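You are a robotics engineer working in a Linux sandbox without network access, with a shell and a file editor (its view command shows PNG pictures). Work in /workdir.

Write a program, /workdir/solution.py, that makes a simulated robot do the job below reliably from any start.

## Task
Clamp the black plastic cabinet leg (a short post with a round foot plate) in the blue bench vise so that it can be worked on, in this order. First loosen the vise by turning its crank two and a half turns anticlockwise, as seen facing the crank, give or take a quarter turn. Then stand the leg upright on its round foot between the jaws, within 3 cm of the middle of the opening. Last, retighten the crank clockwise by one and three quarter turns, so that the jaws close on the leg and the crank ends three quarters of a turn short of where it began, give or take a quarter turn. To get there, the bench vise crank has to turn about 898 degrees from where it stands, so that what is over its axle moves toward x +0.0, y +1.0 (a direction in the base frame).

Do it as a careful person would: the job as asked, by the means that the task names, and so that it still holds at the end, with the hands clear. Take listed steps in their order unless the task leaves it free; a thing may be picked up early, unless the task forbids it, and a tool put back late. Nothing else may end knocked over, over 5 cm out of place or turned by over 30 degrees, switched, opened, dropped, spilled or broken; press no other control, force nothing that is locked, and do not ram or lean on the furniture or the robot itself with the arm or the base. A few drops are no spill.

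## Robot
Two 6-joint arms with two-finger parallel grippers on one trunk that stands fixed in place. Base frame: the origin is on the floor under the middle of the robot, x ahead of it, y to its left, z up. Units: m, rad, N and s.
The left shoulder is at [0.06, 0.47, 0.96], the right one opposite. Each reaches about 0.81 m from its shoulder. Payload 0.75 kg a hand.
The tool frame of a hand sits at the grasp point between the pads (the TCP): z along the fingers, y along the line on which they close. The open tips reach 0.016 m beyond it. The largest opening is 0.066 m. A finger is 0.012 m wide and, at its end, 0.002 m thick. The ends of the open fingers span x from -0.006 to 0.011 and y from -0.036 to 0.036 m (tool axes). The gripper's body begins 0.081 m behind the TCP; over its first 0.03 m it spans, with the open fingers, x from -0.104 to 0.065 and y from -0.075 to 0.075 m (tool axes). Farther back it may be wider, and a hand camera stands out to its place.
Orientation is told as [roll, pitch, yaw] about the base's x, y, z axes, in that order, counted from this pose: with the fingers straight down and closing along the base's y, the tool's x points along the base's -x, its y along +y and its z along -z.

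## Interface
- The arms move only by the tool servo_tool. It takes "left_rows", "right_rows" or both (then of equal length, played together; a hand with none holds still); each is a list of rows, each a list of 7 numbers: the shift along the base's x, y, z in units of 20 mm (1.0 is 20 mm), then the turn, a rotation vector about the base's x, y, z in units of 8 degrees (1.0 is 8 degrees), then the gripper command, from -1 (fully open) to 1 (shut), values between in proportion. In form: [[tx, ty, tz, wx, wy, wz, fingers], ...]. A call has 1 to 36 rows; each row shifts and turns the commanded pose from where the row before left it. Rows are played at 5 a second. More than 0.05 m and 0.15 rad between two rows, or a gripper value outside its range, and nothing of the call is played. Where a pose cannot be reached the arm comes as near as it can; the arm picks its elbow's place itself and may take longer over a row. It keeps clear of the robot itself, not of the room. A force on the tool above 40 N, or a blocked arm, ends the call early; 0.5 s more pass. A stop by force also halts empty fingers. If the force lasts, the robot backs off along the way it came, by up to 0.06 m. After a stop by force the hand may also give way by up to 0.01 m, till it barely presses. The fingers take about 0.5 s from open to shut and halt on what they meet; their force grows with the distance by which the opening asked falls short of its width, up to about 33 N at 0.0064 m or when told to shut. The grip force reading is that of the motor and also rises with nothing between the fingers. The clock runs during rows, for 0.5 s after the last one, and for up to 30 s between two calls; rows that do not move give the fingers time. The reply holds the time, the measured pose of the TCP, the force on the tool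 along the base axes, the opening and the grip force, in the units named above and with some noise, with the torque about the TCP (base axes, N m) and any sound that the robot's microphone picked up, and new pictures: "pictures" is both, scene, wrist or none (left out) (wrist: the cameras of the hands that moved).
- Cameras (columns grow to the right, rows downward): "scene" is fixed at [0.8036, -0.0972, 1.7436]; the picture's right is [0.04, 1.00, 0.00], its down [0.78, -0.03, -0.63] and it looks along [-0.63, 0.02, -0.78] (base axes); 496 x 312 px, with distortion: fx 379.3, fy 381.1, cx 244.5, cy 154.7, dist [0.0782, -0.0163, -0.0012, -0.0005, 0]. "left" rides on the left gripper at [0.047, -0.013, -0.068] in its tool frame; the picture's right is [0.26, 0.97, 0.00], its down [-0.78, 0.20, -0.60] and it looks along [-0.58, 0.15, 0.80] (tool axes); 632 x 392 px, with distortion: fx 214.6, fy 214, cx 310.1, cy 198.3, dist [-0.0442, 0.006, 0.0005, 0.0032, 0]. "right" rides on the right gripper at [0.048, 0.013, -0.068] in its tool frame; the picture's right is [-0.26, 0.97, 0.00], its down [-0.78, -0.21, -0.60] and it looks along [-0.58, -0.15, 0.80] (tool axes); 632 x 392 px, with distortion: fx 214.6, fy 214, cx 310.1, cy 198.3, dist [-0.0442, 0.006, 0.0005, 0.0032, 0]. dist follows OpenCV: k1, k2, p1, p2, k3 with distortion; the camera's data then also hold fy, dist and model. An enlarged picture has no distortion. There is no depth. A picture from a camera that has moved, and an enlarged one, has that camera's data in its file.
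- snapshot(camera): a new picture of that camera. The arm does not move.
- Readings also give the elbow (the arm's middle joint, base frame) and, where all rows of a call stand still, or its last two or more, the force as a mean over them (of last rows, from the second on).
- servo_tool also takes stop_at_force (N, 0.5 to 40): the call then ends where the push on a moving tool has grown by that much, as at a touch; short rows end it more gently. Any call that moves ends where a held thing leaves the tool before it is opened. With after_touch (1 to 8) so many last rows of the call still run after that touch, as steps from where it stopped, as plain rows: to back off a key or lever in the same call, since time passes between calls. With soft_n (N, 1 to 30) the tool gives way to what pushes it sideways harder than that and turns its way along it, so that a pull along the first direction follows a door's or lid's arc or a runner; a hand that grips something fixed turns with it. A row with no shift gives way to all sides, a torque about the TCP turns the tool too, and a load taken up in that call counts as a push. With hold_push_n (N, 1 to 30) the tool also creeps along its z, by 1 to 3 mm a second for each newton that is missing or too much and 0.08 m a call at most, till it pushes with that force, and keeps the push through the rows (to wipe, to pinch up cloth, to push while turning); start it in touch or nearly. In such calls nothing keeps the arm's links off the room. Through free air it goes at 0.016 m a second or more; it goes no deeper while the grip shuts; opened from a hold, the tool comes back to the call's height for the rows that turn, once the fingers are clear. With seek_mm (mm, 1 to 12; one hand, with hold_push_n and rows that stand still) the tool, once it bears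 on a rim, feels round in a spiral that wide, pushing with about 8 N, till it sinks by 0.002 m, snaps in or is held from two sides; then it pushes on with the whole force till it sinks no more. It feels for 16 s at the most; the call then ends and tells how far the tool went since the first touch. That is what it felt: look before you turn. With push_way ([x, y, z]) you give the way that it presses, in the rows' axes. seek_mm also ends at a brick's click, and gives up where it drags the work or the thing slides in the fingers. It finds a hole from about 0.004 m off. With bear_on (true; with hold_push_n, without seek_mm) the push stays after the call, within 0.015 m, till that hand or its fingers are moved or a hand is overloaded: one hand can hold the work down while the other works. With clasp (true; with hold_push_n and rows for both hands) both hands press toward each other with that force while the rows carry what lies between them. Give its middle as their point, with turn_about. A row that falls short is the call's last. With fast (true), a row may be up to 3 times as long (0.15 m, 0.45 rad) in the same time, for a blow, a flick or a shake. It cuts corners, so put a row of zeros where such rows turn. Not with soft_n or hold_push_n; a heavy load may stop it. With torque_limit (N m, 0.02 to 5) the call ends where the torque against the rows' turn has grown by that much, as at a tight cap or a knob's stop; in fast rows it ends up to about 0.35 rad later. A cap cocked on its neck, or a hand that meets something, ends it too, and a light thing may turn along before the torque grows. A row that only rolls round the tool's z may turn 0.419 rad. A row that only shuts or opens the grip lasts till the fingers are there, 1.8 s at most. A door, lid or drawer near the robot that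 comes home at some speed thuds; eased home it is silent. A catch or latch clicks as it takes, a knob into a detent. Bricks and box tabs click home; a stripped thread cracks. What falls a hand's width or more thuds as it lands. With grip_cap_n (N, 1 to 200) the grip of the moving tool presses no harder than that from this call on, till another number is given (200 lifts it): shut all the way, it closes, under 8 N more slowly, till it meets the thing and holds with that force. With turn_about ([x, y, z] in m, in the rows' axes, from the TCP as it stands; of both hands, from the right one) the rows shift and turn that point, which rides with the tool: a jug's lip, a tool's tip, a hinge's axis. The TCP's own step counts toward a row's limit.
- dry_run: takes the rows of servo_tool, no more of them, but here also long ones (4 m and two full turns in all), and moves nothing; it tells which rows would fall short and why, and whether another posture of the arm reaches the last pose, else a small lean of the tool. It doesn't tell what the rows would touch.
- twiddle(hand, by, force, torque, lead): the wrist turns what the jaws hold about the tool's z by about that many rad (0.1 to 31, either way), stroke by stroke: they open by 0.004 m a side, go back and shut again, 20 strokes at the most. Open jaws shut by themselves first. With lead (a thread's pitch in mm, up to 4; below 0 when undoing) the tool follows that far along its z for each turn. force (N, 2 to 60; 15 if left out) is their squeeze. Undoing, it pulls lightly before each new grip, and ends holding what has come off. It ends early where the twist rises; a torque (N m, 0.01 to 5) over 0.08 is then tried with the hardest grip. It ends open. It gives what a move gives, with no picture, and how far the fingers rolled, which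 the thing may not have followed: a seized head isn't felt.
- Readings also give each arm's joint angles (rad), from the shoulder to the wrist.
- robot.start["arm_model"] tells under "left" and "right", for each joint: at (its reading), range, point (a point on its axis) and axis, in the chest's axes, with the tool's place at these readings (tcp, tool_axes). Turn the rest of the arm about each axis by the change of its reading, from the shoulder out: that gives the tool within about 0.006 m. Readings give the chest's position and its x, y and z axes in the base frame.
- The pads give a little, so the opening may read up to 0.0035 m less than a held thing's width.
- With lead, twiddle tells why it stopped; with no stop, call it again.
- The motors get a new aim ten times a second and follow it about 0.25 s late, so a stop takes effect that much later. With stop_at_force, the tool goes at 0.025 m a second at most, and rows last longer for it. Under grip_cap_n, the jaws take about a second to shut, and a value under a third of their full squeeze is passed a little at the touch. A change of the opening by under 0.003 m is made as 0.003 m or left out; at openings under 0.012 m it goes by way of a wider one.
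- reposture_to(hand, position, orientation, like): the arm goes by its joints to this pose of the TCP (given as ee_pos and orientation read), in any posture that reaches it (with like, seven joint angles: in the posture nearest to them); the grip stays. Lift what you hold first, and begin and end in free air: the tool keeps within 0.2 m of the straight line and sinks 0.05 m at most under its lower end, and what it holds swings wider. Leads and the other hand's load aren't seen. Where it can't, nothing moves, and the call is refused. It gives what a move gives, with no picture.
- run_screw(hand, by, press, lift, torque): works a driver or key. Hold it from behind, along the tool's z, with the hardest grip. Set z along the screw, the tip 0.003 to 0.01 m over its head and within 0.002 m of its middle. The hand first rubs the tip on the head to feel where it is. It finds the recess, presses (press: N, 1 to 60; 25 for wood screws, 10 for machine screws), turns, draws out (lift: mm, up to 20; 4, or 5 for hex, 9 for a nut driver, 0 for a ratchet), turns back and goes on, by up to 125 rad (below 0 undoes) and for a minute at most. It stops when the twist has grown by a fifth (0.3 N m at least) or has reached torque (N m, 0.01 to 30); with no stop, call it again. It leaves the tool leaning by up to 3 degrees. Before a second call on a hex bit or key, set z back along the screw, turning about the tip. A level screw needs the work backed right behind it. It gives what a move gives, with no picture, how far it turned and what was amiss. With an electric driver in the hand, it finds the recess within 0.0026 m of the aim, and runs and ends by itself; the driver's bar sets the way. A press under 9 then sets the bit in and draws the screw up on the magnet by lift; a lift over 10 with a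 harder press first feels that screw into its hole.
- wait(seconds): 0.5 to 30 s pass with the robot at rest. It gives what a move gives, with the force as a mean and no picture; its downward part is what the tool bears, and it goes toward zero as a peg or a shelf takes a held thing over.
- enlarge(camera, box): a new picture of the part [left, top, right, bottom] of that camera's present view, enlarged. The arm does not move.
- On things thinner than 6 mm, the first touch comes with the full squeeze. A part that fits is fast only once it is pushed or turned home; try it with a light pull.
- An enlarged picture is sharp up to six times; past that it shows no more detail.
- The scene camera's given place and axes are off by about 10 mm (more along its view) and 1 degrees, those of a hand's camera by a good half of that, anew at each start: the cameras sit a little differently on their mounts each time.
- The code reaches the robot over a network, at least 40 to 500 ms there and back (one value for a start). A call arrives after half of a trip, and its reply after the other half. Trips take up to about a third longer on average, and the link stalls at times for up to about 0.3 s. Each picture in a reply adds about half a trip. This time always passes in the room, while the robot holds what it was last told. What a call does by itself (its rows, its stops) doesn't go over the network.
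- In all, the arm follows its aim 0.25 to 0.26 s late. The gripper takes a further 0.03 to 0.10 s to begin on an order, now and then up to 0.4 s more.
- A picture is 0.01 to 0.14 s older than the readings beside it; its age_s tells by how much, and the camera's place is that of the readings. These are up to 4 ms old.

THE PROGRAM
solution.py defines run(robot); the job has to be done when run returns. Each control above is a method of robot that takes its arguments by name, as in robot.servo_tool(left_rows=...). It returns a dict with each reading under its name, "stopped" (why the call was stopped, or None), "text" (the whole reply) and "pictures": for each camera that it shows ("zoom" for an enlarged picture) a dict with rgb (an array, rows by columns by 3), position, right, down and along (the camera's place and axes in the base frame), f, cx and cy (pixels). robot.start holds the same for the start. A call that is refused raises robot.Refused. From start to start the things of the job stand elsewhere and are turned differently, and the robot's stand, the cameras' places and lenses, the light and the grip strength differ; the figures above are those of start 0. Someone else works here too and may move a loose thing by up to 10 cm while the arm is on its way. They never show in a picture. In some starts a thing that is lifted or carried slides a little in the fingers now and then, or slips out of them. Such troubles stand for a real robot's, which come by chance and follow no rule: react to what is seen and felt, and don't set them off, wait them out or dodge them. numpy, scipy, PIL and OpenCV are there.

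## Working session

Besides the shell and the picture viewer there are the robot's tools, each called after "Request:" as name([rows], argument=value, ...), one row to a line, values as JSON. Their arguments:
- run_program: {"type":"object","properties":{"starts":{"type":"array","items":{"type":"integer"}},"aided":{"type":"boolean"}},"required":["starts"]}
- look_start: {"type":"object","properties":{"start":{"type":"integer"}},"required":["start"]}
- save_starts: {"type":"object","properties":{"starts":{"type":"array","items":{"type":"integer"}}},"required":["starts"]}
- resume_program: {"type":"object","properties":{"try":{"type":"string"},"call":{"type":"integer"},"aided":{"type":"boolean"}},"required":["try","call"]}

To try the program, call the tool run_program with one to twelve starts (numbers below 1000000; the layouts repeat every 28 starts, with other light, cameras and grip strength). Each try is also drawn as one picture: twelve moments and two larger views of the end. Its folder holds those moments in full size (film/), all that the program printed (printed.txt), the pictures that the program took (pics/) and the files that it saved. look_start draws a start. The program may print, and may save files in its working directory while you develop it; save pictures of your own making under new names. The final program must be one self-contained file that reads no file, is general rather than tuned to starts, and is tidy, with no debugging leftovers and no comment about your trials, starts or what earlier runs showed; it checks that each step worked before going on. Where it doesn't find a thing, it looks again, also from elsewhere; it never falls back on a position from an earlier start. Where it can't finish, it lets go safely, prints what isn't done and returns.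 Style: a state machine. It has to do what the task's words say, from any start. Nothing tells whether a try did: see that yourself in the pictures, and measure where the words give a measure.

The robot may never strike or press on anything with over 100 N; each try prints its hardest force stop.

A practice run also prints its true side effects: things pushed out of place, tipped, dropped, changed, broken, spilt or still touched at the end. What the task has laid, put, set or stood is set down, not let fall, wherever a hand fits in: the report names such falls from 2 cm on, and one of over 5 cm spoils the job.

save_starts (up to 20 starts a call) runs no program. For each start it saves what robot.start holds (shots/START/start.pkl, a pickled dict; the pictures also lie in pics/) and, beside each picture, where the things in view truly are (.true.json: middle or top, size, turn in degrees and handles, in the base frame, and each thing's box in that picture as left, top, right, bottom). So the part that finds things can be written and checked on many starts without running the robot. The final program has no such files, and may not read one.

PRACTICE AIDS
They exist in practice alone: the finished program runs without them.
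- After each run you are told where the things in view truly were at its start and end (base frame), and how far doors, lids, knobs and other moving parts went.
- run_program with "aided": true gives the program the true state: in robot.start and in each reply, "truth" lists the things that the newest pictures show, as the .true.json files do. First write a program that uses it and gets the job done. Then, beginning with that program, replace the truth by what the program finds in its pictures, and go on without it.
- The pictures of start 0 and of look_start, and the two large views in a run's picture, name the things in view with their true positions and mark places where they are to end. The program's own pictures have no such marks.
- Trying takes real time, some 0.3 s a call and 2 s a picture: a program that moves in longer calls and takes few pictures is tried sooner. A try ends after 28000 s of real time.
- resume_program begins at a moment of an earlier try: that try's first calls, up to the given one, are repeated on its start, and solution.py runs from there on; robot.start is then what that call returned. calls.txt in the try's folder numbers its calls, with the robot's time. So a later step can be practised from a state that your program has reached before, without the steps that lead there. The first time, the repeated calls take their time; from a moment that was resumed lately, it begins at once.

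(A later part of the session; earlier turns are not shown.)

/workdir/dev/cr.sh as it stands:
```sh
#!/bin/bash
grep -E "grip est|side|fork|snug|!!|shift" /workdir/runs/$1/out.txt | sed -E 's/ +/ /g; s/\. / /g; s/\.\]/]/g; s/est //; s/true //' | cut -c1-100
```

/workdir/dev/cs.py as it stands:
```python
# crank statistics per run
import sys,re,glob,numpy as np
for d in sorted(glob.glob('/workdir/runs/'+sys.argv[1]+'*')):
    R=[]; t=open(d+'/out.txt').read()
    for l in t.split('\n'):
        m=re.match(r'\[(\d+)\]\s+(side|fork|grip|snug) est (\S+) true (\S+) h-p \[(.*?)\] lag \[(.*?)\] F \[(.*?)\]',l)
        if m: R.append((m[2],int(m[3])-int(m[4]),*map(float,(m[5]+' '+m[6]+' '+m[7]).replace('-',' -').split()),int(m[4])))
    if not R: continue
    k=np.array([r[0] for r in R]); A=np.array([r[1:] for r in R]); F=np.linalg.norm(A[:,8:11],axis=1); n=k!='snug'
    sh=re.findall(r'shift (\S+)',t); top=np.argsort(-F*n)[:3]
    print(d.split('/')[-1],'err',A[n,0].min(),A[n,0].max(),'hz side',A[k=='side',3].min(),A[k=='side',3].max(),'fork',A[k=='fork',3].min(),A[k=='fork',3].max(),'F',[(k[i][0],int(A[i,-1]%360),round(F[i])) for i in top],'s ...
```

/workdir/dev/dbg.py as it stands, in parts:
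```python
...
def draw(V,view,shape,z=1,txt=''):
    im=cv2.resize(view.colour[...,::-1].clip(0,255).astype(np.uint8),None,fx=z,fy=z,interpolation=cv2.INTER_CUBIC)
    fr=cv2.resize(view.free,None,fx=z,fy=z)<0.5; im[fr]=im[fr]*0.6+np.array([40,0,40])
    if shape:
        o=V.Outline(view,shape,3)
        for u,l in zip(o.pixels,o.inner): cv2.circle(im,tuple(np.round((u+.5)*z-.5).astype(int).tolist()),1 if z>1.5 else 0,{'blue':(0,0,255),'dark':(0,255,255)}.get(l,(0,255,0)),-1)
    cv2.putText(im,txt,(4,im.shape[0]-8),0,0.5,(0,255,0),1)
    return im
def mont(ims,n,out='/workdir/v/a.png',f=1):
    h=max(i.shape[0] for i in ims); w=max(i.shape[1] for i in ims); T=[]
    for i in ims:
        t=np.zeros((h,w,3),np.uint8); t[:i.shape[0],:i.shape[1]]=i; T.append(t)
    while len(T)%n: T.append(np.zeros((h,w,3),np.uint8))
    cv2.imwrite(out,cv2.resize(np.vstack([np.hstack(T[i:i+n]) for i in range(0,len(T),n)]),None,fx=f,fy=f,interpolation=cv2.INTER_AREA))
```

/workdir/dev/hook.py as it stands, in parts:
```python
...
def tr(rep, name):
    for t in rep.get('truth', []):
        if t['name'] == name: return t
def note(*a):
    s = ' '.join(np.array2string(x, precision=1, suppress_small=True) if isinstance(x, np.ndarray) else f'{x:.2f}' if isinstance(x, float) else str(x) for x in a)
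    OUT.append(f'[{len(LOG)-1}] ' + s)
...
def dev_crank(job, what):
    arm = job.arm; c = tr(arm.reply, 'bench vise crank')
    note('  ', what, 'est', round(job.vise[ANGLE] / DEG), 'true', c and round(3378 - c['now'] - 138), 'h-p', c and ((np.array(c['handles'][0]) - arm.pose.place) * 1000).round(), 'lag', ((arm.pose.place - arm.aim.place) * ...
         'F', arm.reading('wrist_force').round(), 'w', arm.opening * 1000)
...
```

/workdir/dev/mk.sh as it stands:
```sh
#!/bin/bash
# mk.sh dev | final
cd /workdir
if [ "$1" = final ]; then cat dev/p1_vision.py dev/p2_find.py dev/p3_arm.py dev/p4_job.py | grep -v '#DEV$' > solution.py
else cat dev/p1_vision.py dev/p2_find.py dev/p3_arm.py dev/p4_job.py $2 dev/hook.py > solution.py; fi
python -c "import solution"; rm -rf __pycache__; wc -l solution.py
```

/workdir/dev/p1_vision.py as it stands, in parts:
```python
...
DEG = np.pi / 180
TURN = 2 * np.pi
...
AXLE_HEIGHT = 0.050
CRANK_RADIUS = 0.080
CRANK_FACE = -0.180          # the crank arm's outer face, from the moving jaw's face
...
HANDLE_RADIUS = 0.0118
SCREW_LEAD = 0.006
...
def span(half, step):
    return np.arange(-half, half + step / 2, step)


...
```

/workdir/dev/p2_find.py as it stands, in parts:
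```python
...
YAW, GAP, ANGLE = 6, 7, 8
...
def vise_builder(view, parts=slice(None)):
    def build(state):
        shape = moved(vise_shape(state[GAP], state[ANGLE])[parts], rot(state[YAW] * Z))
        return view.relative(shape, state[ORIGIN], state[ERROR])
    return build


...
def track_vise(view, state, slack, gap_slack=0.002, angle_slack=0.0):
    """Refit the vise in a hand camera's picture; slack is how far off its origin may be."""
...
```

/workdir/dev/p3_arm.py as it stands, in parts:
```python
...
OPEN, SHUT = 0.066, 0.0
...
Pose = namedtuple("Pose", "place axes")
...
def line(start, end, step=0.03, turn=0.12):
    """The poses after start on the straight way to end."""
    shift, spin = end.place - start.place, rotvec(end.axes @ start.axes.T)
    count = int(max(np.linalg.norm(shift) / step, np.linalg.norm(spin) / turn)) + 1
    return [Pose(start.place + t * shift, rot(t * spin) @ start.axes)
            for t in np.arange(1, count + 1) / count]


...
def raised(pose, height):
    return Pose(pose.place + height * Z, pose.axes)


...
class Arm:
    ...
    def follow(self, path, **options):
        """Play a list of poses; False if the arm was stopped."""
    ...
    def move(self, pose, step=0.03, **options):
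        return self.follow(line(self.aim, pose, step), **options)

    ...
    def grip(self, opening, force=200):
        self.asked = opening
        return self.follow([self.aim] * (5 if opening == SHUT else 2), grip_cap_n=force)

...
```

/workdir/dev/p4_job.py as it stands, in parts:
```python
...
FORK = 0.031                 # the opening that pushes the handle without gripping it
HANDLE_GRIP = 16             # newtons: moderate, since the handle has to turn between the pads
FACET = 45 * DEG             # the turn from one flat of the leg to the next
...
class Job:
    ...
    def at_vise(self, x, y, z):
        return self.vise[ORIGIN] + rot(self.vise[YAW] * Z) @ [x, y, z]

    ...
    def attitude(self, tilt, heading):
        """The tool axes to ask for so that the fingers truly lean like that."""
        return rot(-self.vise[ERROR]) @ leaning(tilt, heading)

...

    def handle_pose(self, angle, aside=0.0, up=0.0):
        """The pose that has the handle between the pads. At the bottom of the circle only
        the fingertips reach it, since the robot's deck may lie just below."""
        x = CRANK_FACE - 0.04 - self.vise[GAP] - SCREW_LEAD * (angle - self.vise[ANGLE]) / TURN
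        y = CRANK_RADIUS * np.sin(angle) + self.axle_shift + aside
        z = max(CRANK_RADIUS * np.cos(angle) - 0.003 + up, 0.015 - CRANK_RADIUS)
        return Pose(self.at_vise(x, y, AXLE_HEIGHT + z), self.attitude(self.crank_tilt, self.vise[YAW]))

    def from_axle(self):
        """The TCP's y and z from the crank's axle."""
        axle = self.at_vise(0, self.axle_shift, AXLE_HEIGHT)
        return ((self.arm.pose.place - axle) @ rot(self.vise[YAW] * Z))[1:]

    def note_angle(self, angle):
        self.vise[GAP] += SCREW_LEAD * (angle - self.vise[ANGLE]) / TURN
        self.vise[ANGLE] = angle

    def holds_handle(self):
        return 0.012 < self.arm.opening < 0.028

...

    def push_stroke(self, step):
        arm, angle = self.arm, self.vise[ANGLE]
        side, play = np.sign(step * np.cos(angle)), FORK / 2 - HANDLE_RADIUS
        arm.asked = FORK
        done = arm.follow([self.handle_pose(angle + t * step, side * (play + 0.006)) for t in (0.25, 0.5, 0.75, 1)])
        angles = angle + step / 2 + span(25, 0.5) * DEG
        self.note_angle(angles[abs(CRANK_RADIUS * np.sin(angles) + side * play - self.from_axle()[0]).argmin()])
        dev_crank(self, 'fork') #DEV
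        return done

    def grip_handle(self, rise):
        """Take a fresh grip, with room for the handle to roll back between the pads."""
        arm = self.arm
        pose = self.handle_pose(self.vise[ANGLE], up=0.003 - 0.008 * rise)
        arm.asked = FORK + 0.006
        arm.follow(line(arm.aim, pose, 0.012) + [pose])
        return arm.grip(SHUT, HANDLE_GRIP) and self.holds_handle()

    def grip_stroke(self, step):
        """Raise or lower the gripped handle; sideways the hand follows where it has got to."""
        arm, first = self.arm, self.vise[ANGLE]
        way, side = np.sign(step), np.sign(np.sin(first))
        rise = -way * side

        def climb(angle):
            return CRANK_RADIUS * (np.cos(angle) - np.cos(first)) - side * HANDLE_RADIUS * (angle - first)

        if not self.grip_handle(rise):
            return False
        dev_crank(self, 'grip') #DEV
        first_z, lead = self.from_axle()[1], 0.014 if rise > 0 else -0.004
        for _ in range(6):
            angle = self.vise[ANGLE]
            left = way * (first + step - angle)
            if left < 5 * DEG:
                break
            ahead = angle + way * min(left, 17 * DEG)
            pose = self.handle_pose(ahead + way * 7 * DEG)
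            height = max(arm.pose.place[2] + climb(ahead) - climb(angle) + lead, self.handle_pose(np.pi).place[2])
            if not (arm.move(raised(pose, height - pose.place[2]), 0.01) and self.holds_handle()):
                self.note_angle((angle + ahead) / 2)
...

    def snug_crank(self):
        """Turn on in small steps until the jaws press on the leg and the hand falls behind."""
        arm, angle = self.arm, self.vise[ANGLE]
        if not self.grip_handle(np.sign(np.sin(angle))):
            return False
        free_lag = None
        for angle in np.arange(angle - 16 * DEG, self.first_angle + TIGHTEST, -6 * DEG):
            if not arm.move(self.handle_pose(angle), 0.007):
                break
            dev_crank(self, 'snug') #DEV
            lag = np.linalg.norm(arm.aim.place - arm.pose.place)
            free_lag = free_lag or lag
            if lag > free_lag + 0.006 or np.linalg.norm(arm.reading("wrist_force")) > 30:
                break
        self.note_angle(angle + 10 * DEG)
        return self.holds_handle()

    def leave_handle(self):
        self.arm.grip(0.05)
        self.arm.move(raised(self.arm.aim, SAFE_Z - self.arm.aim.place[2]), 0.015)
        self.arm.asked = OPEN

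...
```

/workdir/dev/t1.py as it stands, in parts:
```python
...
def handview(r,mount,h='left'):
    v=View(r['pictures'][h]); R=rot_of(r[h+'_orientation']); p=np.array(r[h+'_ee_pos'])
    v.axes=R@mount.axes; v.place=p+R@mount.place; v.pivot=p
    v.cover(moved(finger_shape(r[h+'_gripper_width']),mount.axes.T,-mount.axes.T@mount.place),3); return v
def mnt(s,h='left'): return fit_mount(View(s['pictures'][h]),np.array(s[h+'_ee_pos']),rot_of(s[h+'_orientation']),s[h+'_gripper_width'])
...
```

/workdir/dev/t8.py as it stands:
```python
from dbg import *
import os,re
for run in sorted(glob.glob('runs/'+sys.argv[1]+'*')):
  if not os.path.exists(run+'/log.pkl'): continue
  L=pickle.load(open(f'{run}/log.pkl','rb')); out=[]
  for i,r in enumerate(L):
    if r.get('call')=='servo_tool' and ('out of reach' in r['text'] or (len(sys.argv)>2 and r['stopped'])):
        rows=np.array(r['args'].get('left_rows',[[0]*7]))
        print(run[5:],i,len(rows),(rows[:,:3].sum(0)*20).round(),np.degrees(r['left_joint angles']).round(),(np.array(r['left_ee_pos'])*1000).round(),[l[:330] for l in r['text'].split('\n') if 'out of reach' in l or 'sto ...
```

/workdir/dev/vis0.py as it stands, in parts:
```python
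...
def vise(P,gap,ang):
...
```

```bash
cd /workdir; python dev/cs.py 016; for s in 27 6 41 42; do echo == $s; dev/cr.sh 016_start$s | grep -B3 -A1 '!!' | cut -c1-80; done; python dev/t8.py 016 1 | grep stopped | cut -c1-110,170-250
```

```text
016_start27 err -7.0 7.0 hz side -13.0 12.0 fork -13.0 8.0 F [('f', 37, 757), ('f', 19, 739), ('f', 10, 730)] snug [113 107 103  98  95] [99.] shift ['1.09'] ['0.65'] !! 2 reads 6 views 7
016_start41 err -7.0 16.0 hz side -6.0 32.0 fork -11.0 13.0 F [('f', 45, 765), ('f', 24, 744), ('f', 16, 736)] snug [114 108 103  99  95] [99.] shift ['0.20'] ['-0.86'] !! 1 reads 5 views 5
016_start42 err -6.0 6.0 hz side -4.0 11.0 fork -13.0 8.0 F [('f', 38, 758), ('f', 18, 738), ('f', 10, 730)] snug [110 105 101  96] [100.] shift ['1.06'] ['-0.09'] !! 1 reads 5 views 6
016_start6 err -4.0 5.0 hz side -6.0 12.0 fork -15.0 9.0 F [('f', 41, 761), ('f', 26, 746), ('f', 13, 733)] snug [111 105  99  95] [100.] shift ['0.14'] ['0.58'] !! 3 reads 7 views 15
== 27
[264] side 602 608 h-p [-7 12 10] lag [ -5 -13 8] F [ 3 -19 3] w 18.20
[265] side 596 602 h-p [-6 12 12] lag [ -5 -16 9] F [ 5 -25 3] w 17.90
[267] grip 596 602 h-p [-5 11 -0] lag [-7 -8 -6] F [ 6 -21 -11] w 20.20
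[268] !! ['stopped in row 4 (left hand): the force on the tool passed its limit 
[283] grip 596 597 h-p [ 3 11 -0] lag [ -2 2 -11] F [ 3 -5 -6] w 20.50
--
[311] grip 235 237 h-p [ 3 11 -1] lag [ -2 -2 -10] F [ 6 -8 -7] w 20.50
[312] side 220 219 h-p [ 5 12 0] lag [ -4 -11 -2] F [ 7 -25 -4] w 20.80
[313] side 196 194 h-p [ 7 11 -0] lag [ -3 1 -17] F [ 12 -28 -26] w 20.50
[314] !! ['stopped in row 1 (left hand): the force on the tool passed its limit 
[314] fork 197 194 h-p [ 7 12 -3] lag [0 0 0] F [-1 5 3] w 31.40
== 6
[75] side 512 509 h-p [ 8 11 2] lag [-0 20 -7] F [-0 28 -4] w 20.40
[76] side 512 510 h-p [ 8 12 2] lag [-0 20 -7] F [ 1 26 -6] w 20.40
[77] side 512 510 h-p [ 8 11 2] lag [-0 19 -7] F [-0 27 -4] w 20.40
[78] !! ['stopped in row 4 (left hand): the force on the tool passed its limit a
[78] fork 519 519 h-p [ 7 15 2] lag [0 0 0] F [ 1 -10 -7] w 32.40
--
[199] side 598 602 h-p [-2 10 10] lag [ -0 -11 4] F [ 4 -22 2] w 18.90
[201] grip 598 602 h-p [-2 10 2] lag [-0 -3 -9] F [ 5 -15 -10] w 20.40
[202] side 583 585 h-p [-1 10 4] lag [ -1 -13 -1] F [ 6 -26 -0] w 20.70
[203] !! ['stopped in row 2 (left hand): the force on the tool passed its limit 
[223] fork 525 527 h-p [ 5 6 -11] lag [ 1 -2 -3] F [ 1 -16 -8] w 31.80
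--
[245] side 237 240 h-p [ 4 10 12] lag [-1 -9 3] F [ -0 -17 4] w 18.60
[247] grip 237 241 h-p [ 4 10 4] lag [-2 -2 -9] F [ 5 -10 -9] w 20.10
[248] side 223 225 h-p [ 5 10 5] lag [ -2 -12 2] F [ 5 -27 -3] w 20.70
[249] !! ['stopped in row 2 (left hand): the force on the tool passed its limit 
[269] fork 174 174 h-p [ 6 7 -12] lag [-0 -1 -4] F [ 0 -16 -8] w 31.50
== 41
[180] grip 598 597 h-p [ -6 -16 3] lag [-4 3 -8] F [ 4 -12 -6] w 21.40
[181] side 584 584 h-p [ -7 -16 4] lag [-1 -8 7] F [ 7 -17 0] w 21.10
[182] side 564 562 h-p [ -4 -16 3] lag [-3 -0 -8] F [ 11 -23 -10] w 20.70
[183] !! ['stopped in row 3 (left hand): the force on the tool passed its limit 
[183] fork 553 552 h-p [ -3 -16 1] lag [0 0 0] F [-5 13 2] w 21.80
== 42
[189] side 601 605 h-p [-15 2 10] lag [ -2 -11 7] F [ 6 -19 4] w 17.80
[190] side 596 599 h-p [-16 2 11] lag [ -2 -13 8] F [ 7 -24 3] w 17.80
[192] grip 596 600 h-p [-13 2 1] lag [-5 -6 -8] F [ 6 -22 -9] w 19.60
[193] !! ['stopped in row 4 (left hand): the force on the tool passed its limit 
[208] grip 593 593 h-p [-9 2 0] lag [ -2 1 -12] F [ 5 -14 -8] w 20.40
016_start27 268 4 [ -1.  24. -28.] [ 75.   5.   0. 130. -53.  45. 113.] [259. 172. 885.] ['stopped in row 4 (lthe readings are from after the stop); the commanded pose is now the measured one
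016_start27 314 4 [-3. 53.  0.] [ 72.   3.   0. 139. -56.  40. 117.] [254. 219. 855.] ['stopped in row 1 (left readings are from after the stop); the commanded pose is now the measured one']
016_start41 183 4 [-3. 49.  0.] [ 58.   5.   0. 136. -53.  36. 107.] [308. 249. 851.] ['stopped in row 3 (left readings are from after the stop); the commanded pose is now the measured one']
016_start42 193 4 [ -1.  24. -28.] [ 74.   6.   0. 131. -55.  46. 111.] [267. 183. 879.] ['stopped in row 4 (lthe readings are from after the stop); the commanded pose is now the measured one
016_start6 78 4 [  1. -35.   0.] [ 97.  -2.   0. 148. -45.  53. 133.] [148. 264. 853.] ['stopped in row 4 (lefe readings are from after the stop); the commanded pose is now the measured one']
016_start6 203 2 [-1. 19.  0.] [ 95.   3.   0. 140. -48.  51. 129.] [155. 211. 853.] ['stopped in row 2 (left readings are from after the stop); the commanded pose is now the measured one']
016_start6 249 2 [-0. 17.  0.] [ 95.   3.   0. 138. -49.  51. 128.] [155. 199. 859.] ['stopped in row 2 (left readings are from after the stop); the commanded pose is now the measured one']
```

```bash
cd /workdir; python - <<'E'
s=open('dev/p4_job.py').read()
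def rep(a,b):
    global s
    assert s.count(a)==1,(s.count(a),a)
    s=s.replace(a,b)
a=s.index('    def push_stroke('); b=s.index('    def snug_crank(')
s=s[:a]+'''    def push_stroke(self, step):
        arm, angle = self.arm, self.vise[ANGLE]
        side, play = np.sign(step * np.cos(angle)), FORK / 2 - HANDLE_RADIUS
        sinking = np.cos(angle) < 0 < step * np.sin(angle)
        arm.asked = FORK
        done = arm.follow([self.handle_pose(angle + t * step, side * (play + 0.006), 0.016 * sinking)
                           for t in (0.25, 0.5, 0.75, 1)])
        angles = angle + step / 2 + span(25, 0.5) * DEG
        self.note_angle(angles[abs(CRANK_RADIUS * np.sin(angles) + side * play - self.from_axle()[0]).argmin()])
        dev_crank(self, 'fork') #DEV
        return done

    def grip_handle(self, rise):
        """Take a fresh grip, with room for the handle to roll back between the pads."""
        arm = self.arm
        pose = self.handle_pose(self.vise[ANGLE], up=-0.006 * rise)
        arm.asked, sag = FORK + 0.006, 0.009 if rise < 0 else 0.0
        for _ in range(3):
            aim = raised(pose, sag)
            arm.follow(line(arm.aim, aim, 0.012) + [aim])
            miss = pose.place[2] - arm.pose.place[2]
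            if abs(miss) < 0.003:
                break
            sag += miss
        return arm.grip(SHUT, HANDLE_GRIP) and self.holds_handle()

    def grip_stroke(self, step):
        """Raise or lower the gripped handle in short moves, each from where the hand has got to."""
        arm, first = self.arm, self.vise[ANGLE]
        way, side = np.sign(step), np.sign(np.sin(first))
        rise = -way * side

        def track(angle):
            """The y and z of a pad on which the handle rolls."""
            return np.array([CRANK_RADIUS * np.sin(angle),
                             CRANK_RADIUS * np.cos(angle) - side * HANDLE_RADIUS * (angle - first)]).T

        if not self.grip_handle(rise):
            return False
        dev_crank(self, 'grip') #DEV
        offset, lead = [0, self.from_axle()[1] - track(first)[1]], 0.014 if rise > 0 else -0.008
        for _ in range(6):
            angle = self.vise[ANGLE]
            left = way * (first + step - angle)
            if left < 5 * DEG:
                break
            ahead = angle + way * min(left, 15 * DEG)
            y, z = self.from_axle() + track(ahead) - track(angle) + [way * 0.007 * np.cos(ahead), lead]
            if not (arm.move(self.crank_pose(ahead, y, z), 0.01) and self.holds_handle()):
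                self.note_angle((angle + ahead) / 2)
                return False
            lead, angles = z - self.from_axle()[1], ahead + span(25, 0.5) * DEG
            self.note_angle(angles[np.linalg.norm(track(angles) + offset - self.from_axle(), axis=1).argmin()])
            dev_crank(self, 'side') #DEV
        if abs(np.cos(self.vise[ANGLE])) < 0.2:
            self.axle_shift += 0.7 * (self.from_axle()[0] - CRANK_RADIUS * np.sin(self.vise[ANGLE]))
            note('shift', self.axle_shift * 1000) #DEV
        return True

'''+s[b:]
a=s.index('    def handle_pose('); b=s.index('    def from_axle(')
s=s[:a]+'''    def crank_pose(self, angle, y, z):
        """A pose at y and z from the axle, abreast of the handle when the crank has that angle."""
        x = CRANK_FACE - 0.04 - self.vise[GAP] - SCREW_LEAD * (angle - self.vise[ANGLE]) / TURN
        return Pose(self.at_vise(x, y + self.axle_shift, z + AXLE_HEIGHT),
                    self.attitude(self.crank_tilt, self.vise[YAW]))

    def handle_pose(self, angle, aside=0.0, up=0.0):
        """The pose that has the handle between the pads. At the bottom of the circle only
        the fingertips reach it, since the robot's deck may lie just below."""
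        z = max(CRANK_RADIUS * np.cos(angle) + up, 0.014 - CRANK_RADIUS)
        return self.crank_pose(angle, CRANK_RADIUS * np.sin(angle) + aside, z)

'''+s[b:]
open('dev/p4_job.py','w').write(s)
s=open('dev/cs.py').read()
s=s.replace("A[:,8:11]","A[:,7:10]")
open('dev/cs.py','w').write(s)
E
dev/mk.sh dev; grep -E "\] crank -?[0-9]" runs/016_start6/out.txt | tr '\n' ';'; grep -A1 "crank way" runs/016_start6/out.txt | grep vise | cut -c1-100
```

```text
1164 solution.py
[8] crank -140 0.33 0.22;[11] crank -140 0.64 0.46;[85] crank -8 0.22 0.19;[88] crank -8 0.37 0.35;[91] crank 160 0.54 0.49;[117] crank 44 0.48 0.30;[181] crank 44 0.47 0.31;[210] crank -168 0.23 0.21;[213] crank -160 0.41 0.36;[216] crank -168 0.66 0.57;[256] crank -160 0.24 0.21;[259] crank -148 0.47 0.39;[262] crank -160 0.82 0.53;[282] crank 108 0.25 0.21;[285] crank 108 0.56 0.36;[14]  vise [-6.7  0.1  1.2] [1.8 0.9 3. ] yaw 2.33 gap 43.06 ang -138 sup 0.66 264
[94]  vise [-1.5  1.5  0.7] [1.7 1.1 3.2] yaw 2.33 gap 53.86 ang 519 sup 0.57 246
[184]  vise [-1.3  1.7  4.1] [2.  1.6 2.1] yaw 2.33 gap 57.17 ang 761 sup 0.77 222
[219]  vise [-5.1 -0.1  0.9] [1.9 0.9 2.9] yaw 2.33 gap 54.85 ang 560 sup 0.60 291
[265]  vise [-5.6  0.1  1.3] [1.8 0.9 3. ] yaw 2.33 gap 48.86 ang 210 sup 0.61 306
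```

Request:
run_program(starts=[27,6,43,44], aided=true)

```text
start 27: the program ran to its end; ended at 493 s after 325 calls; force stops 3, the hardest at 44 N; side effects: none; picture: runs/017_start27/film.png
truly, at the start (base frame, m): bench vise crank middle [0.313, 0.222, 0.899], turned to 3378.0 degrees (shut 0.0, open 4200.0); cabinet leg middle [0.48, 0.139, 0.927], turned -5.0 degrees; bench vise throat top [0.48, 0.25, 0.94], turned -90.0 degrees; staple gun lever middle [0.492, -0.325, 1.006], turned to -0.0 degrees (shut 0.0, open 19.0); bench vise jaw middle [0.456, 0.25, 0.953], slid to 0.0563 (shut 0.0, open 0.07); staple gun middle [0.49, -0.34, 0.932], turned -98.0 degrees
truly, at the end (base frame, m): bench vise crank middle [0.309, 0.291, 0.921], turned to 3136.9 degrees (shut 0.0, open 4200.0); cabinet leg middle [0.506, 0.251, 0.988], turned -23.0 degrees; bench vise throat top [0.48, 0.25, 0.94], turned -90.0 degrees; bench vise jaw middle [0.452, 0.25, 0.953], slid to 0.0523 (shut 0.0, open 0.07); staple gun lever middle [0.492, -0.325, 1.006], turned to -0.0 degrees (shut 0.0, open 19.0); staple gun middle [0.49, -0.34, 0.932], turned -98.0 degrees; pine door blank middle [0.87, 0.28, 0.907], turned -92.0 degrees; white door blank middle [0.87, 0.28, 0.889], turned -86.0 degrees; laser measure switch middle [0.663, -0.074, 0.912], slid to 0.0 (shut 0.0, open 0.014)
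truly, parts that move: bench vise crank turns from 0 (shut) to 4200 (open) degrees: 3378 at the start, 2481.4 to 3379.2 on the way, 3136.9 at the end; staple gun lever turns from 0 (shut) to 19 (open) degrees: -0 at the start, -0 to -0 on the way, -0 at the end; bench vise jaw slides from 0 (shut) to 70 (open) mm: 56.3 at the start, 41.4 to 56.3 on the way, 52.3 at the end; laser measure switch slides from 0 (shut) to 14 (open) mm: 0 at the start, 0 to 0 on the way, 0 at the end; laser measure measure key slides from 0 (shut) to 3 (open) mm: -0 at the start, -0 to -0 on the way, -0 at the end; line laser switch slides from 0 (shut) to 14 (open) mm: -0 at the start, -0 to -0 on the way, -0 at the end; hinge borer feed lever turns from 0 (shut) to 60 (open) degrees: -0 at the start, -0 to -0 on the way, -0 at the end
Done: the leg is clamped upright in the vise.

start 6: the program ran to its end; ended at 457 s after 321 calls; force stops 3, the hardest at 54 N; side effects: none; picture: runs/017_start6/film.png
truly, at the start (base frame, m): bench vise crank middle [0.213, 0.222, 0.899], turned to 3378.0 degrees (shut 0.0, open 4200.0); cabinet leg middle [0.372, 0.054, 0.927], turned -15.0 degrees; bench vise throat top [0.38, 0.25, 0.94], turned -90.0 degrees; staple gun lever middle [0.392, -0.325, 1.006], turned to -0.0 degrees (shut 0.0, open 19.0); bench vise jaw middle [0.356, 0.25, 0.953], slid to 0.0563 (shut 0.0, open 0.07); staple gun middle [0.39, -0.34, 0.932], turned -98.0 degrees; brad nailer trigger middle [0.52, -0.678, 0.91], slid to -0.0 (shut 0.0, open 0.008); brad nailer middle [0.549, -0.692, 0.91], turned -90.0 degrees; stud finder switch middle [0.613, -0.365, 0.916], slid to 0.0 (shut 0.0, open 0.014); brad box middle [0.64, -0.54, 0.894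], turned -100.0 degrees; stud finder middle [0.64, -0.37, 0.896], turned -100.0 degrees
truly, at the end (base frame, m): bench vise crank middle [0.209, 0.29, 0.918], turned to 3133.4 degrees (shut 0.0, open 4200.0); cabinet leg middle [0.406, 0.25, 0.988], turned -67.0 degrees; bench vise jaw middle [0.352, 0.25, 0.953], slid to 0.0522 (shut 0.0, open 0.07); staple gun lever middle [0.392, -0.325, 1.006], turned to -0.0 degrees (shut 0.0, open 19.0); staple gun middle [0.39, -0.34, 0.932], turned -98.0 degrees; brad nailer trigger middle [0.52, -0.678, 0.91], slid to -0.0 (shut 0.0, open 0.008); brad nailer middle [0.549, -0.692, 0.91], turned -90.0 degrees; stud finder switch middle [0.613, -0.365, 0.916], slid to 0.0 (shut 0.0, open 0.014); laser measure switch middle [0.563, -0.051, 0.912], slid to 0.0 (shut 0.0, open 0.014); pine door blank middle [0.77, 0.28, 0.907], turned -92.0 degrees; white door blank middle [0.77, 0.28, 0.889], turned -86.0 degrees; brad box middle [0.64, -0.54, 0.894], turned -100.0 degrees; stud finder middle [0.64, -0.37, 0.896], turned -100.0 degrees; laser measure measure key middle [0.588, -0.075, 0.911], slid to -0.0 (shut 0.0, open 0.003)
truly, parts that move: bench vise crank turns from 0 (shut) to 4200 (open) degrees: 3378 at the start, 2478.1 to 3378.3 on the way, 3133.4 at the end; staple gun lever turns from 0 (shut) to 19 (open) degrees: -0 at the start, -0 to -0 on the way, -0 at the end; bench vise jaw slides from 0 (shut) to 70 (open) mm: 56.3 at the start, 41.3 to 56.3 on the way, 52.2 at the end; brad nailer trigger slides from 0 (shut) to 8 (open) mm: -0 at the start, -0 to -0 on the way, -0 at the end; stud finder switch slides from 0 (shut) to 14 (open) mm: 0 at the start, 0 to 0 on the way, 0 at the end; laser measure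 switch slides from 0 (shut) to 14 (open) mm: 0 at the start, 0 to 0 on the way, 0 at the end; laser measure measure key slides from 0 (shut) to 3 (open) mm: -0 at the start, -0 to -0 on the way, -0 at the end; line laser switch slides from 0 (shut) to 14 (open) mm: -0 at the start, -0 to -0 on the way, -0 at the end
Done: the leg is clamped upright in the vise.

start 43: the program ran to its end; ended at 417 s after 258 calls; force stops 1, the hardest at 40 N; side effects: none; picture: runs/017_start43/film.png
truly, at the start (base frame, m): bench vise crank middle [0.363, 0.222, 0.899], turned to 3378.0 degrees (shut 0.0, open 4200.0); cabinet leg middle [0.526, 0.036, 0.927], turned 2.0 degrees; bench vise throat top [0.53, 0.25, 0.94], turned -90.0 degrees; staple gun lever middle [0.542, -0.325, 1.006], turned to -0.0 degrees (shut 0.0, open 19.0); bench vise jaw middle [0.506, 0.25, 0.953], slid to 0.0563 (shut 0.0, open 0.07); staple gun middle [0.54, -0.34, 0.932], turned -98.0 degrees
truly, at the end (base frame, m): bench vise crank middle [0.359, 0.291, 0.921], turned to 3137.7 degrees (shut 0.0, open 4200.0); cabinet leg middle [0.556, 0.253, 0.988], turned -23.0 degrees; bench vise throat top [0.53, 0.25, 0.94], turned -90.0 degrees; bench vise jaw middle [0.502, 0.25, 0.953], slid to 0.0523 (shut 0.0, open 0.07); staple gun lever middle [0.542, -0.325, 1.006], turned to -0.0 degrees (shut 0.0, open 19.0); staple gun middle [0.54, -0.34, 0.932], turned -98.0 degrees; pine door blank middle [0.92, 0.28, 0.907], turned -92.0 degrees; white door blank middle [0.92, 0.28, 0.889], turned -86.0 degrees; laser measure switch middle [0.713, -0.085, 0.912], slid to 0.0 (shut 0.0, open 0.014)
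truly, parts that move: bench vise crank turns from 0 (shut) to 4200 (open) degrees: 3378 at the start, 2477.1 to 3379.2 on the way, 3137.7 at the end; staple gun lever turns from 0 (shut) to 19 (open) degrees: -0 at the start, -0 to -0 on the way, -0 at the end; bench vise jaw slides from 0 (shut) to 70 (open) mm: 56.3 at the start, 41.3 to 56.3 on the way, 52.3 at the end; hinge borer feed lever turns from 0 (shut) to 60 (open) degrees: -0 at the start, -0 to -0 on the way, -0 at the end; laser measure switch slides from 0 (shut) to 14 (open) mm: 0 at the start, 0 to 0 on the way, 0 at the end; laser measure measure key slides from 0 (shut) to 3 (open) mm: -0 at the start, -0 to -0 on the way, -0 at the end; line laser switch slides from 0 (shut) to 14 (open) mm: -0 at the start, -0 to -0 on the way, -0 at the end
Done: the leg is clamped upright in the vise.

start 44: the program ran to its end; ended at 411 s after 255 calls; force stops 0; side effects: none; picture: runs/017_start44/film.png
truly, at the start (base frame, m): bench vise crank middle [0.263, 0.222, 0.899], turned to 3378.0 degrees (shut 0.0, open 4200.0); cabinet leg middle [0.455, 0.031, 0.927], turned 95.0 degrees; bench vise throat top [0.43, 0.25, 0.94], turned -90.0 degrees; bench vise jaw middle [0.406, 0.25, 0.953], slid to 0.0563 (shut 0.0, open 0.07); staple gun lever middle [0.442, -0.325, 1.006], turned to -0.0 degrees (shut 0.0, open 19.0); staple gun middle [0.44, -0.34, 0.932], turned -98.0 degrees; brad nailer trigger middle [0.57, -0.678, 0.91], slid to -0.0 (shut 0.0, open 0.008); brad nailer middle [0.599, -0.692, 0.91], turned -90.0 degrees; stud finder switch middle [0.663, -0.365, 0.916], slid to 0.0 (shut 0.0, open 0.014)
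truly, at the end (base frame, m): bench vise crank middle [0.259, 0.29, 0.919], turned to 3135.3 degrees (shut 0.0, open 4200.0); cabinet leg middle [0.456, 0.252, 0.988], turned 67.0 degrees; bench vise throat top [0.43, 0.25, 0.94], turned -90.0 degrees; bench vise jaw middle [0.402, 0.25, 0.953], slid to 0.0523 (shut 0.0, open 0.07); staple gun lever middle [0.442, -0.325, 1.006], turned to -0.0 degrees (shut 0.0, open 19.0); staple gun middle [0.44, -0.34, 0.932], turned -98.0 degrees; laser measure switch middle [0.613, -0.043, 0.912], slid to 0.0 (shut 0.0, open 0.014); pine door blank middle [0.82, 0.28, 0.907], turned -92.0 degrees; white door blank middle [0.82, 0.28, 0.889], turned -86.0 degrees; brad nailer trigger middle [0.57, -0.678, 0.91], slid to -0.0 (shut 0.0, open 0.008); laser measure measure key middle [0.638, -0.067, 0.911], slid to -0.0 (shut 0.0, open 0.003); brad nailer middle [0.599, -0.692, 0.91], turned -90.0 degrees; laser measure middle [0.65, -0.055, 0.894], turned -90.0 degrees; stud finder switch middle [0.663, -0.365, 0.916], slid to 0.0 (shut 0.0, open 0.014)
truly, parts that move: bench vise crank turns from 0 (shut) to 4200 (open) degrees: 3378 at the start, 2476.3 to 3378 on the way, 3135.3 at the end; bench vise jaw slides from 0 (shut) to 70 (open) mm: 56.3 at the start, 41.3 to 56.3 on the way, 52.3 at the end; staple gun lever turns from 0 (shut) to 19 (open) degrees: -0 at the start, -0 to -0 on the way, -0 at the end; brad nailer trigger slides from 0 (shut) to 8 (open) mm: -0 at the start, -0 to -0 on the way, -0 at the end; stud finder switch slides from 0 (shut) to 14 (open) mm: 0 at the start, 0 to 0 on the way, 0 at the end; laser measure switch slides from 0 (shut) to 14 (open) mm: 0 at the start, 0 to 0 on the way, 0 at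 the end; laser measure measure key slides from 0 (shut) to 3 (open) mm: -0 at the start, -0 to -0 on the way, -0 at the end; line laser switch slides from 0 (shut) to 14 (open) mm: -0 at the start, -0 to -0 on the way, -0 at the end
Done: the leg is clamped upright in the vise.
```

```bash
cd /workdir; python dev/cs.py 017; for s in 27 6 43; do echo == $s; dev/cr.sh 017_start$s | grep -B4 '!!' | cut -c1-70; done; python dev/t8.py 017 1 | grep stopped | sed -E 's/the force on the tool passed its limit//; s/\(the readings.*stop\)//; s/; the comm.*//'
```

```text
017_start27 err -10.0 7.0 hz side -10.0 8.0 fork -16.0 7.0 F [('g', 245, 30), ('s', 248, 29), ('s', 232, 27)] snug [113 107 102  98  95] [31.] shift ['1.09'] ['0.96'] !! 3 reads 7 views 8
017_start43 err -10.0 5.0 hz side -8.0 11.0 fork -14.0 9.0 F [('g', 245, 33), ('s', 249, 28), ('s', 246, 27)] snug [114 109 105 100  96] [29.] shift ['0.19'] ['0.01'] !! 1 reads 5 views 5
017_start44 err -3.0 7.0 hz side -8.0 14.0 fork -17.0 4.0 F [('s', 62, 37), ('s', 239, 31), ('s', 240, 29)] snug [115 109 103  98  94] [35.] shift ['0.21'] ['1.10'] !! 0 reads 4 views 5
017_start6 err -8.0 6.0 hz side -11.0 9.0 fork -29.0 5.0 F [('s', 67, 32), ('s', 237, 30), ('s', 252, 29)] snug [111 105 101  96  94] [36.] shift ['0.12'] ['0.38'] !! 3 reads 7 views 15
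== 27
[42] side 126 119 h-p [13 12 5] lag [-4 4 2] F [-8 4 9] w 19.20
[46] grip 126 120 h-p [12 12 -1] lag [-3 4 2] F [-1 0 5] w 21.10
[47] side 141 136 h-p [13 13 3] lag [-5 5 4] F [-8 8 9] w 20.50
[48] side 156 152 h-p [11 13 8] lag [-6 5 0] F [-9 9 7] w 18.90
[49] !! ['stopped in row 4 (left hand): the force on the tool passed i
--
[244] grip 595 605 h-p [-7 10 -2] lag [ -4 -10 -11] F [ 10 -24 -14] w 
[245] side 583 589 h-p [-7 12 2] lag [-4 -9 3] F [ 1 -15 4] w 20.50
[246] side 568 571 h-p [-7 13 3] lag [-4 -5 1] F [ -1 -11 1] w 19.80
[247] side 562 563 h-p [-6 13 5] lag [-3 -5 -0] F [ -3 -11 1] w 19.20
[248] !! ['stopped in row 3 (left hand): the force on the tool passed 
--
[288] grip 239 245 h-p [ 1 11 -2] lag [ -5 -5 -13] F [ 8 -20 -10] w 20
[289] side 223 227 h-p [ 2 12 3] lag [-5 -6 3] F [ -2 -10 6] w 20.50
[290] side 208 209 h-p [ 3 12 3] lag [-4 -4 1] F [-4 -6 7] w 19.80
[291] side 200 201 h-p [ 3 13 5] lag [-4 -3 -1] F [-4 -6 4] w 19.20
[292] !! ['stopped in row 3 (left hand): the force on the tool passed 
== 6
[42] side 120 117 h-p [11 12 6] lag [-3 3 -1] F [-9 8 8] w 19.20
[43] side 126 123 h-p [12 11 8] lag [-3 5 -1] F [-9 14 7] w 19.50
[47] grip 126 124 h-p [10 12 -4] lag [-2 2 1] F [-3 -3 5] w 22.80
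[48] side 145 142 h-p [11 11 2] lag [-3 2 1] F [-4 10 5] w 21.00
[49] !! ["left hand out of reach, approached as far as the arm can: ro
--
[78] side 479 478 h-p [12 11 0] lag [-3 3 6] F [-5 3 12] w 21.30
[79] side 486 486 h-p [12 11 2] lag [-4 4 5] F [-7 4 10] w 21.00
[83] grip 486 485 h-p [ 9 11 -5] lag [-1 0 4] F [-2 -2 4] w 23.10
[84] side 503 501 h-p [10 10 1] lag [-2 5 4] F [-5 9 8] w 21.30
[85] !! ["left hand out of reach, approached as far as the arm can: ro
[85] side 514 512 h-p [ 9 10 4] lag [-2 12 5] F [-6 12 8] w 20.10
[86] fork 540 539 h-p [ 6 16 -21] lag [-1 15 3] F [-0 14 2] w 31.50
[87] fork 564 559 h-p [ 4 21 -29] lag [ 0 15 3] F [ 0 17 2] w 31.80
[88] !! ['stopped in row 3 (left hand): the force on the tool passed i
--
[223] side 611 618 h-p [-2 11 1] lag [-1 -4 2] F [ 1 -8 8] w 21.00
[224] side 596 603 h-p [-2 10 4] lag [-1 -6 0] F [ 2 -7 2] w 19.80
[226] grip 596 602 h-p [-1 10 -3] lag [-2 -5 -9] F [ 4 -17 -9] w 22.20
[227] side 580 583 h-p [-1 10 2] lag [-2 -3 1] F [-4 -7 7] w 21.60
[228] !! ["left hand out of reach, approached as far as the arm can: r
[228] side 567 568 h-p [ 1 11 4] lag [-2 -8 1] F [ 1 -14 0] w 20.40
[229] !! ['stopped in row 3 (left hand): the force on the tool passed 
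--
[271] side 251 256 h-p [ 4 10 1] lag [-2 -4 2] F [-2 -5 8] w 21.00
[272] side 237 242 h-p [ 4 10 5] lag [-2 -6 2] F [ 2 -9 6] w 19.80
[274] grip 237 245 h-p [ 5 10 1] lag [-2 -5 -8] F [ 6 -20 -10] w 20.40
[275] side 222 228 h-p [ 5 11 6] lag [-2 -6 2] F [ 0 -10 5] w 20.40
[276] !! ["left hand out of reach, approached as far as the arm can: r
[276] side 210 215 h-p [ 5 11 7] lag [ -2 -10 4] F [ 0 -8 2] w 19.80
[277] !! ["left hand out of reach, approached as far as the arm can: r
[277] side 209 214 h-p [ 5 11 7] lag [ -2 -16 10] F [ 3 -13 0] w 19.80
[278] !! ["left hand out of reach, approached as far as the arm can: r
[278] side 209 213 h-p [ 5 10 8] lag [ -2 -15 15] F [ 1 -12 1] w 19.80
[279] !! ["left hand out of reach, approached as far as the arm can: r
[279] side 208 213 h-p [ 5 11 8] lag [ -2 -15 20] F [ -0 -10 -0] w 19.
[280] !! ["left hand out of reach, approached as far as the arm can: r
[280] side 208 213 h-p [ 5 11 8] lag [ -2 -15 25] F [-0 -9 1] w 19.50
[281] !! ['stopped in row 3 (left hand): the force on the tool passed 
== 43
[188] side 595 601 h-p [ 2 -1 6] lag [-3 -5 6] F [ 0 -11 8] w 19.40
[191] grip 595 605 h-p [ 4 -1 2] lag [ -4 -7 -10] F [ 12 -29 -10] w 20
[192] side 582 589 h-p [ 4 -0 4] lag [-5 -7 4] F [ -2 -14 2] w 20.50
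[193] side 566 569 h-p [4 0 5] lag [-5 -3 1] F [-8 -5 8] w 19.70
[194] !! ['stopped in row 3 (left hand): the force on the tool passed 
017_start27 49 4 [  3. -52.  20.] [ 71.   0.   0. 143. -56.  41. 119.] [254. 247. 856.] ['stopped in row 4 (left hand):  at 40 N 
017_start27 248 4 [-3. 55. 21.] [ 71.   4.   0. 140. -58.  40. 118.] [259. 230. 851.] ['stopped in row 3 (left hand):  at 44 N 
017_start27 292 4 [-3. 54. 19.] [ 70.   2.   0. 142. -59.  38. 118.] [256. 232. 852.] ['stopped in row 3 (left hand):  at 40 N 
017_start43 194 4 [ 3. 55. 13.] [ 61.   5.   0. 138. -60.  37. 105.] [301. 243. 852.] ['stopped in row 3 (left hand):  at 40 N 
017_start6 88 4 [  0. -19.   0.] [ 96.   0.   0. 136. -46.  57. 127.] [151. 198. 884.] ['stopped in row 3 (left hand):  at 44 N 
017_start6 229 4 [-1. 49. 16.] [ 95.   3.   0. 140. -48.  51. 130.] [154. 215. 853.] ['stopped in row 3 (left hand):  at 54 N 
017_start6 281 4 [-1. 44. 38.] [ 94.   3.   0. 138. -47.  52. 126.] [155. 202. 862.] ['stopped in row 3 (left hand):  at 41 N 
```

```bash
cd /workdir; python - <<'E'
s=open('dev/p4_job.py').read()
def rep(a,b):
    global s
    assert s.count(a)==1,(s.count(a),a)
    s=s.replace(a,b)
rep('''        sinking = np.cos(angle) < 0 < step * np.sin(angle)
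        arm.asked = FORK
        done = arm.follow([self.handle_pose(angle + t * step, side * (play + 0.006), 0.016 * sinking)
                           for t in (0.25, 0.5, 0.75, 1)])
''','''        if arm.asked != FORK:
            arm.grip(ROOMY)
            arm.move(self.handle_pose(angle), 0.012)
            arm.grip(FORK)
        done = arm.follow([self.handle_pose(angle + t * step, side * (play + 0.006))
                           for t in np.linspace(0.1, 1, 6)])
''')
rep('''        arm.asked, sag = FORK + 0.006, 0.009 if rise < 0 else 0.0
''','''        sag = 0.009 if rise < 0 else 0.0
        arm.grip(ROOMY)
''')
rep("- side * HANDLE_RADIUS * (angle - first)]).T","- side * ROLL * (angle - first)]).T")
rep('''            if not (arm.move(self.crank_pose(ahead, y, z), 0.01)''','''            z = max(z, 0.007 - CRANK_RADIUS)
            if not (arm.move(self.crank_pose(ahead, y, z), 0.008)''')
rep("HANDLE_GRIP = 16 ","ROOMY = 0.046                # the opening that moves freely along it\nROLL = 0.015                 # how far the handle rolls along a pad for each radian\nHANDLE_GRIP = 16 ")
rep("self.arm.grip(0.05)","self.arm.grip(ROOMY)")
open('dev/p4_job.py','w').write(s)
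E
dev/mk.sh dev; export OMP_NUM_THREADS=1 OPENBLAS_NUM_THREADS=1; cat > dev/t4.py <<'E'
from t1 import *
L=pickle.load(open('runs/016_start6/log.pkl','rb'))
m,_=mnt(L[0]); O=np.array(tr(L[0],'bench vise throat')['top'])+[0.0495,0,-0.06]
ims=[]
for i in (8,85,210,282):
    v=handview(L[i],m); c=tr(L[i],'bench vise crank')
    g=np.r_[O,np.array([1.7,1,3])*DEG,2.3*DEG,0.0988-c['now']/60000,(3378-138-c['now'])*DEG]
    f=track_vise(v,g,0.01)
    ims.append(draw(V,v,vise_builder(v)(f.state),1.1))
mont(ims,2)
E
python dev/t4.py
```

```text
1170 solution.py
```

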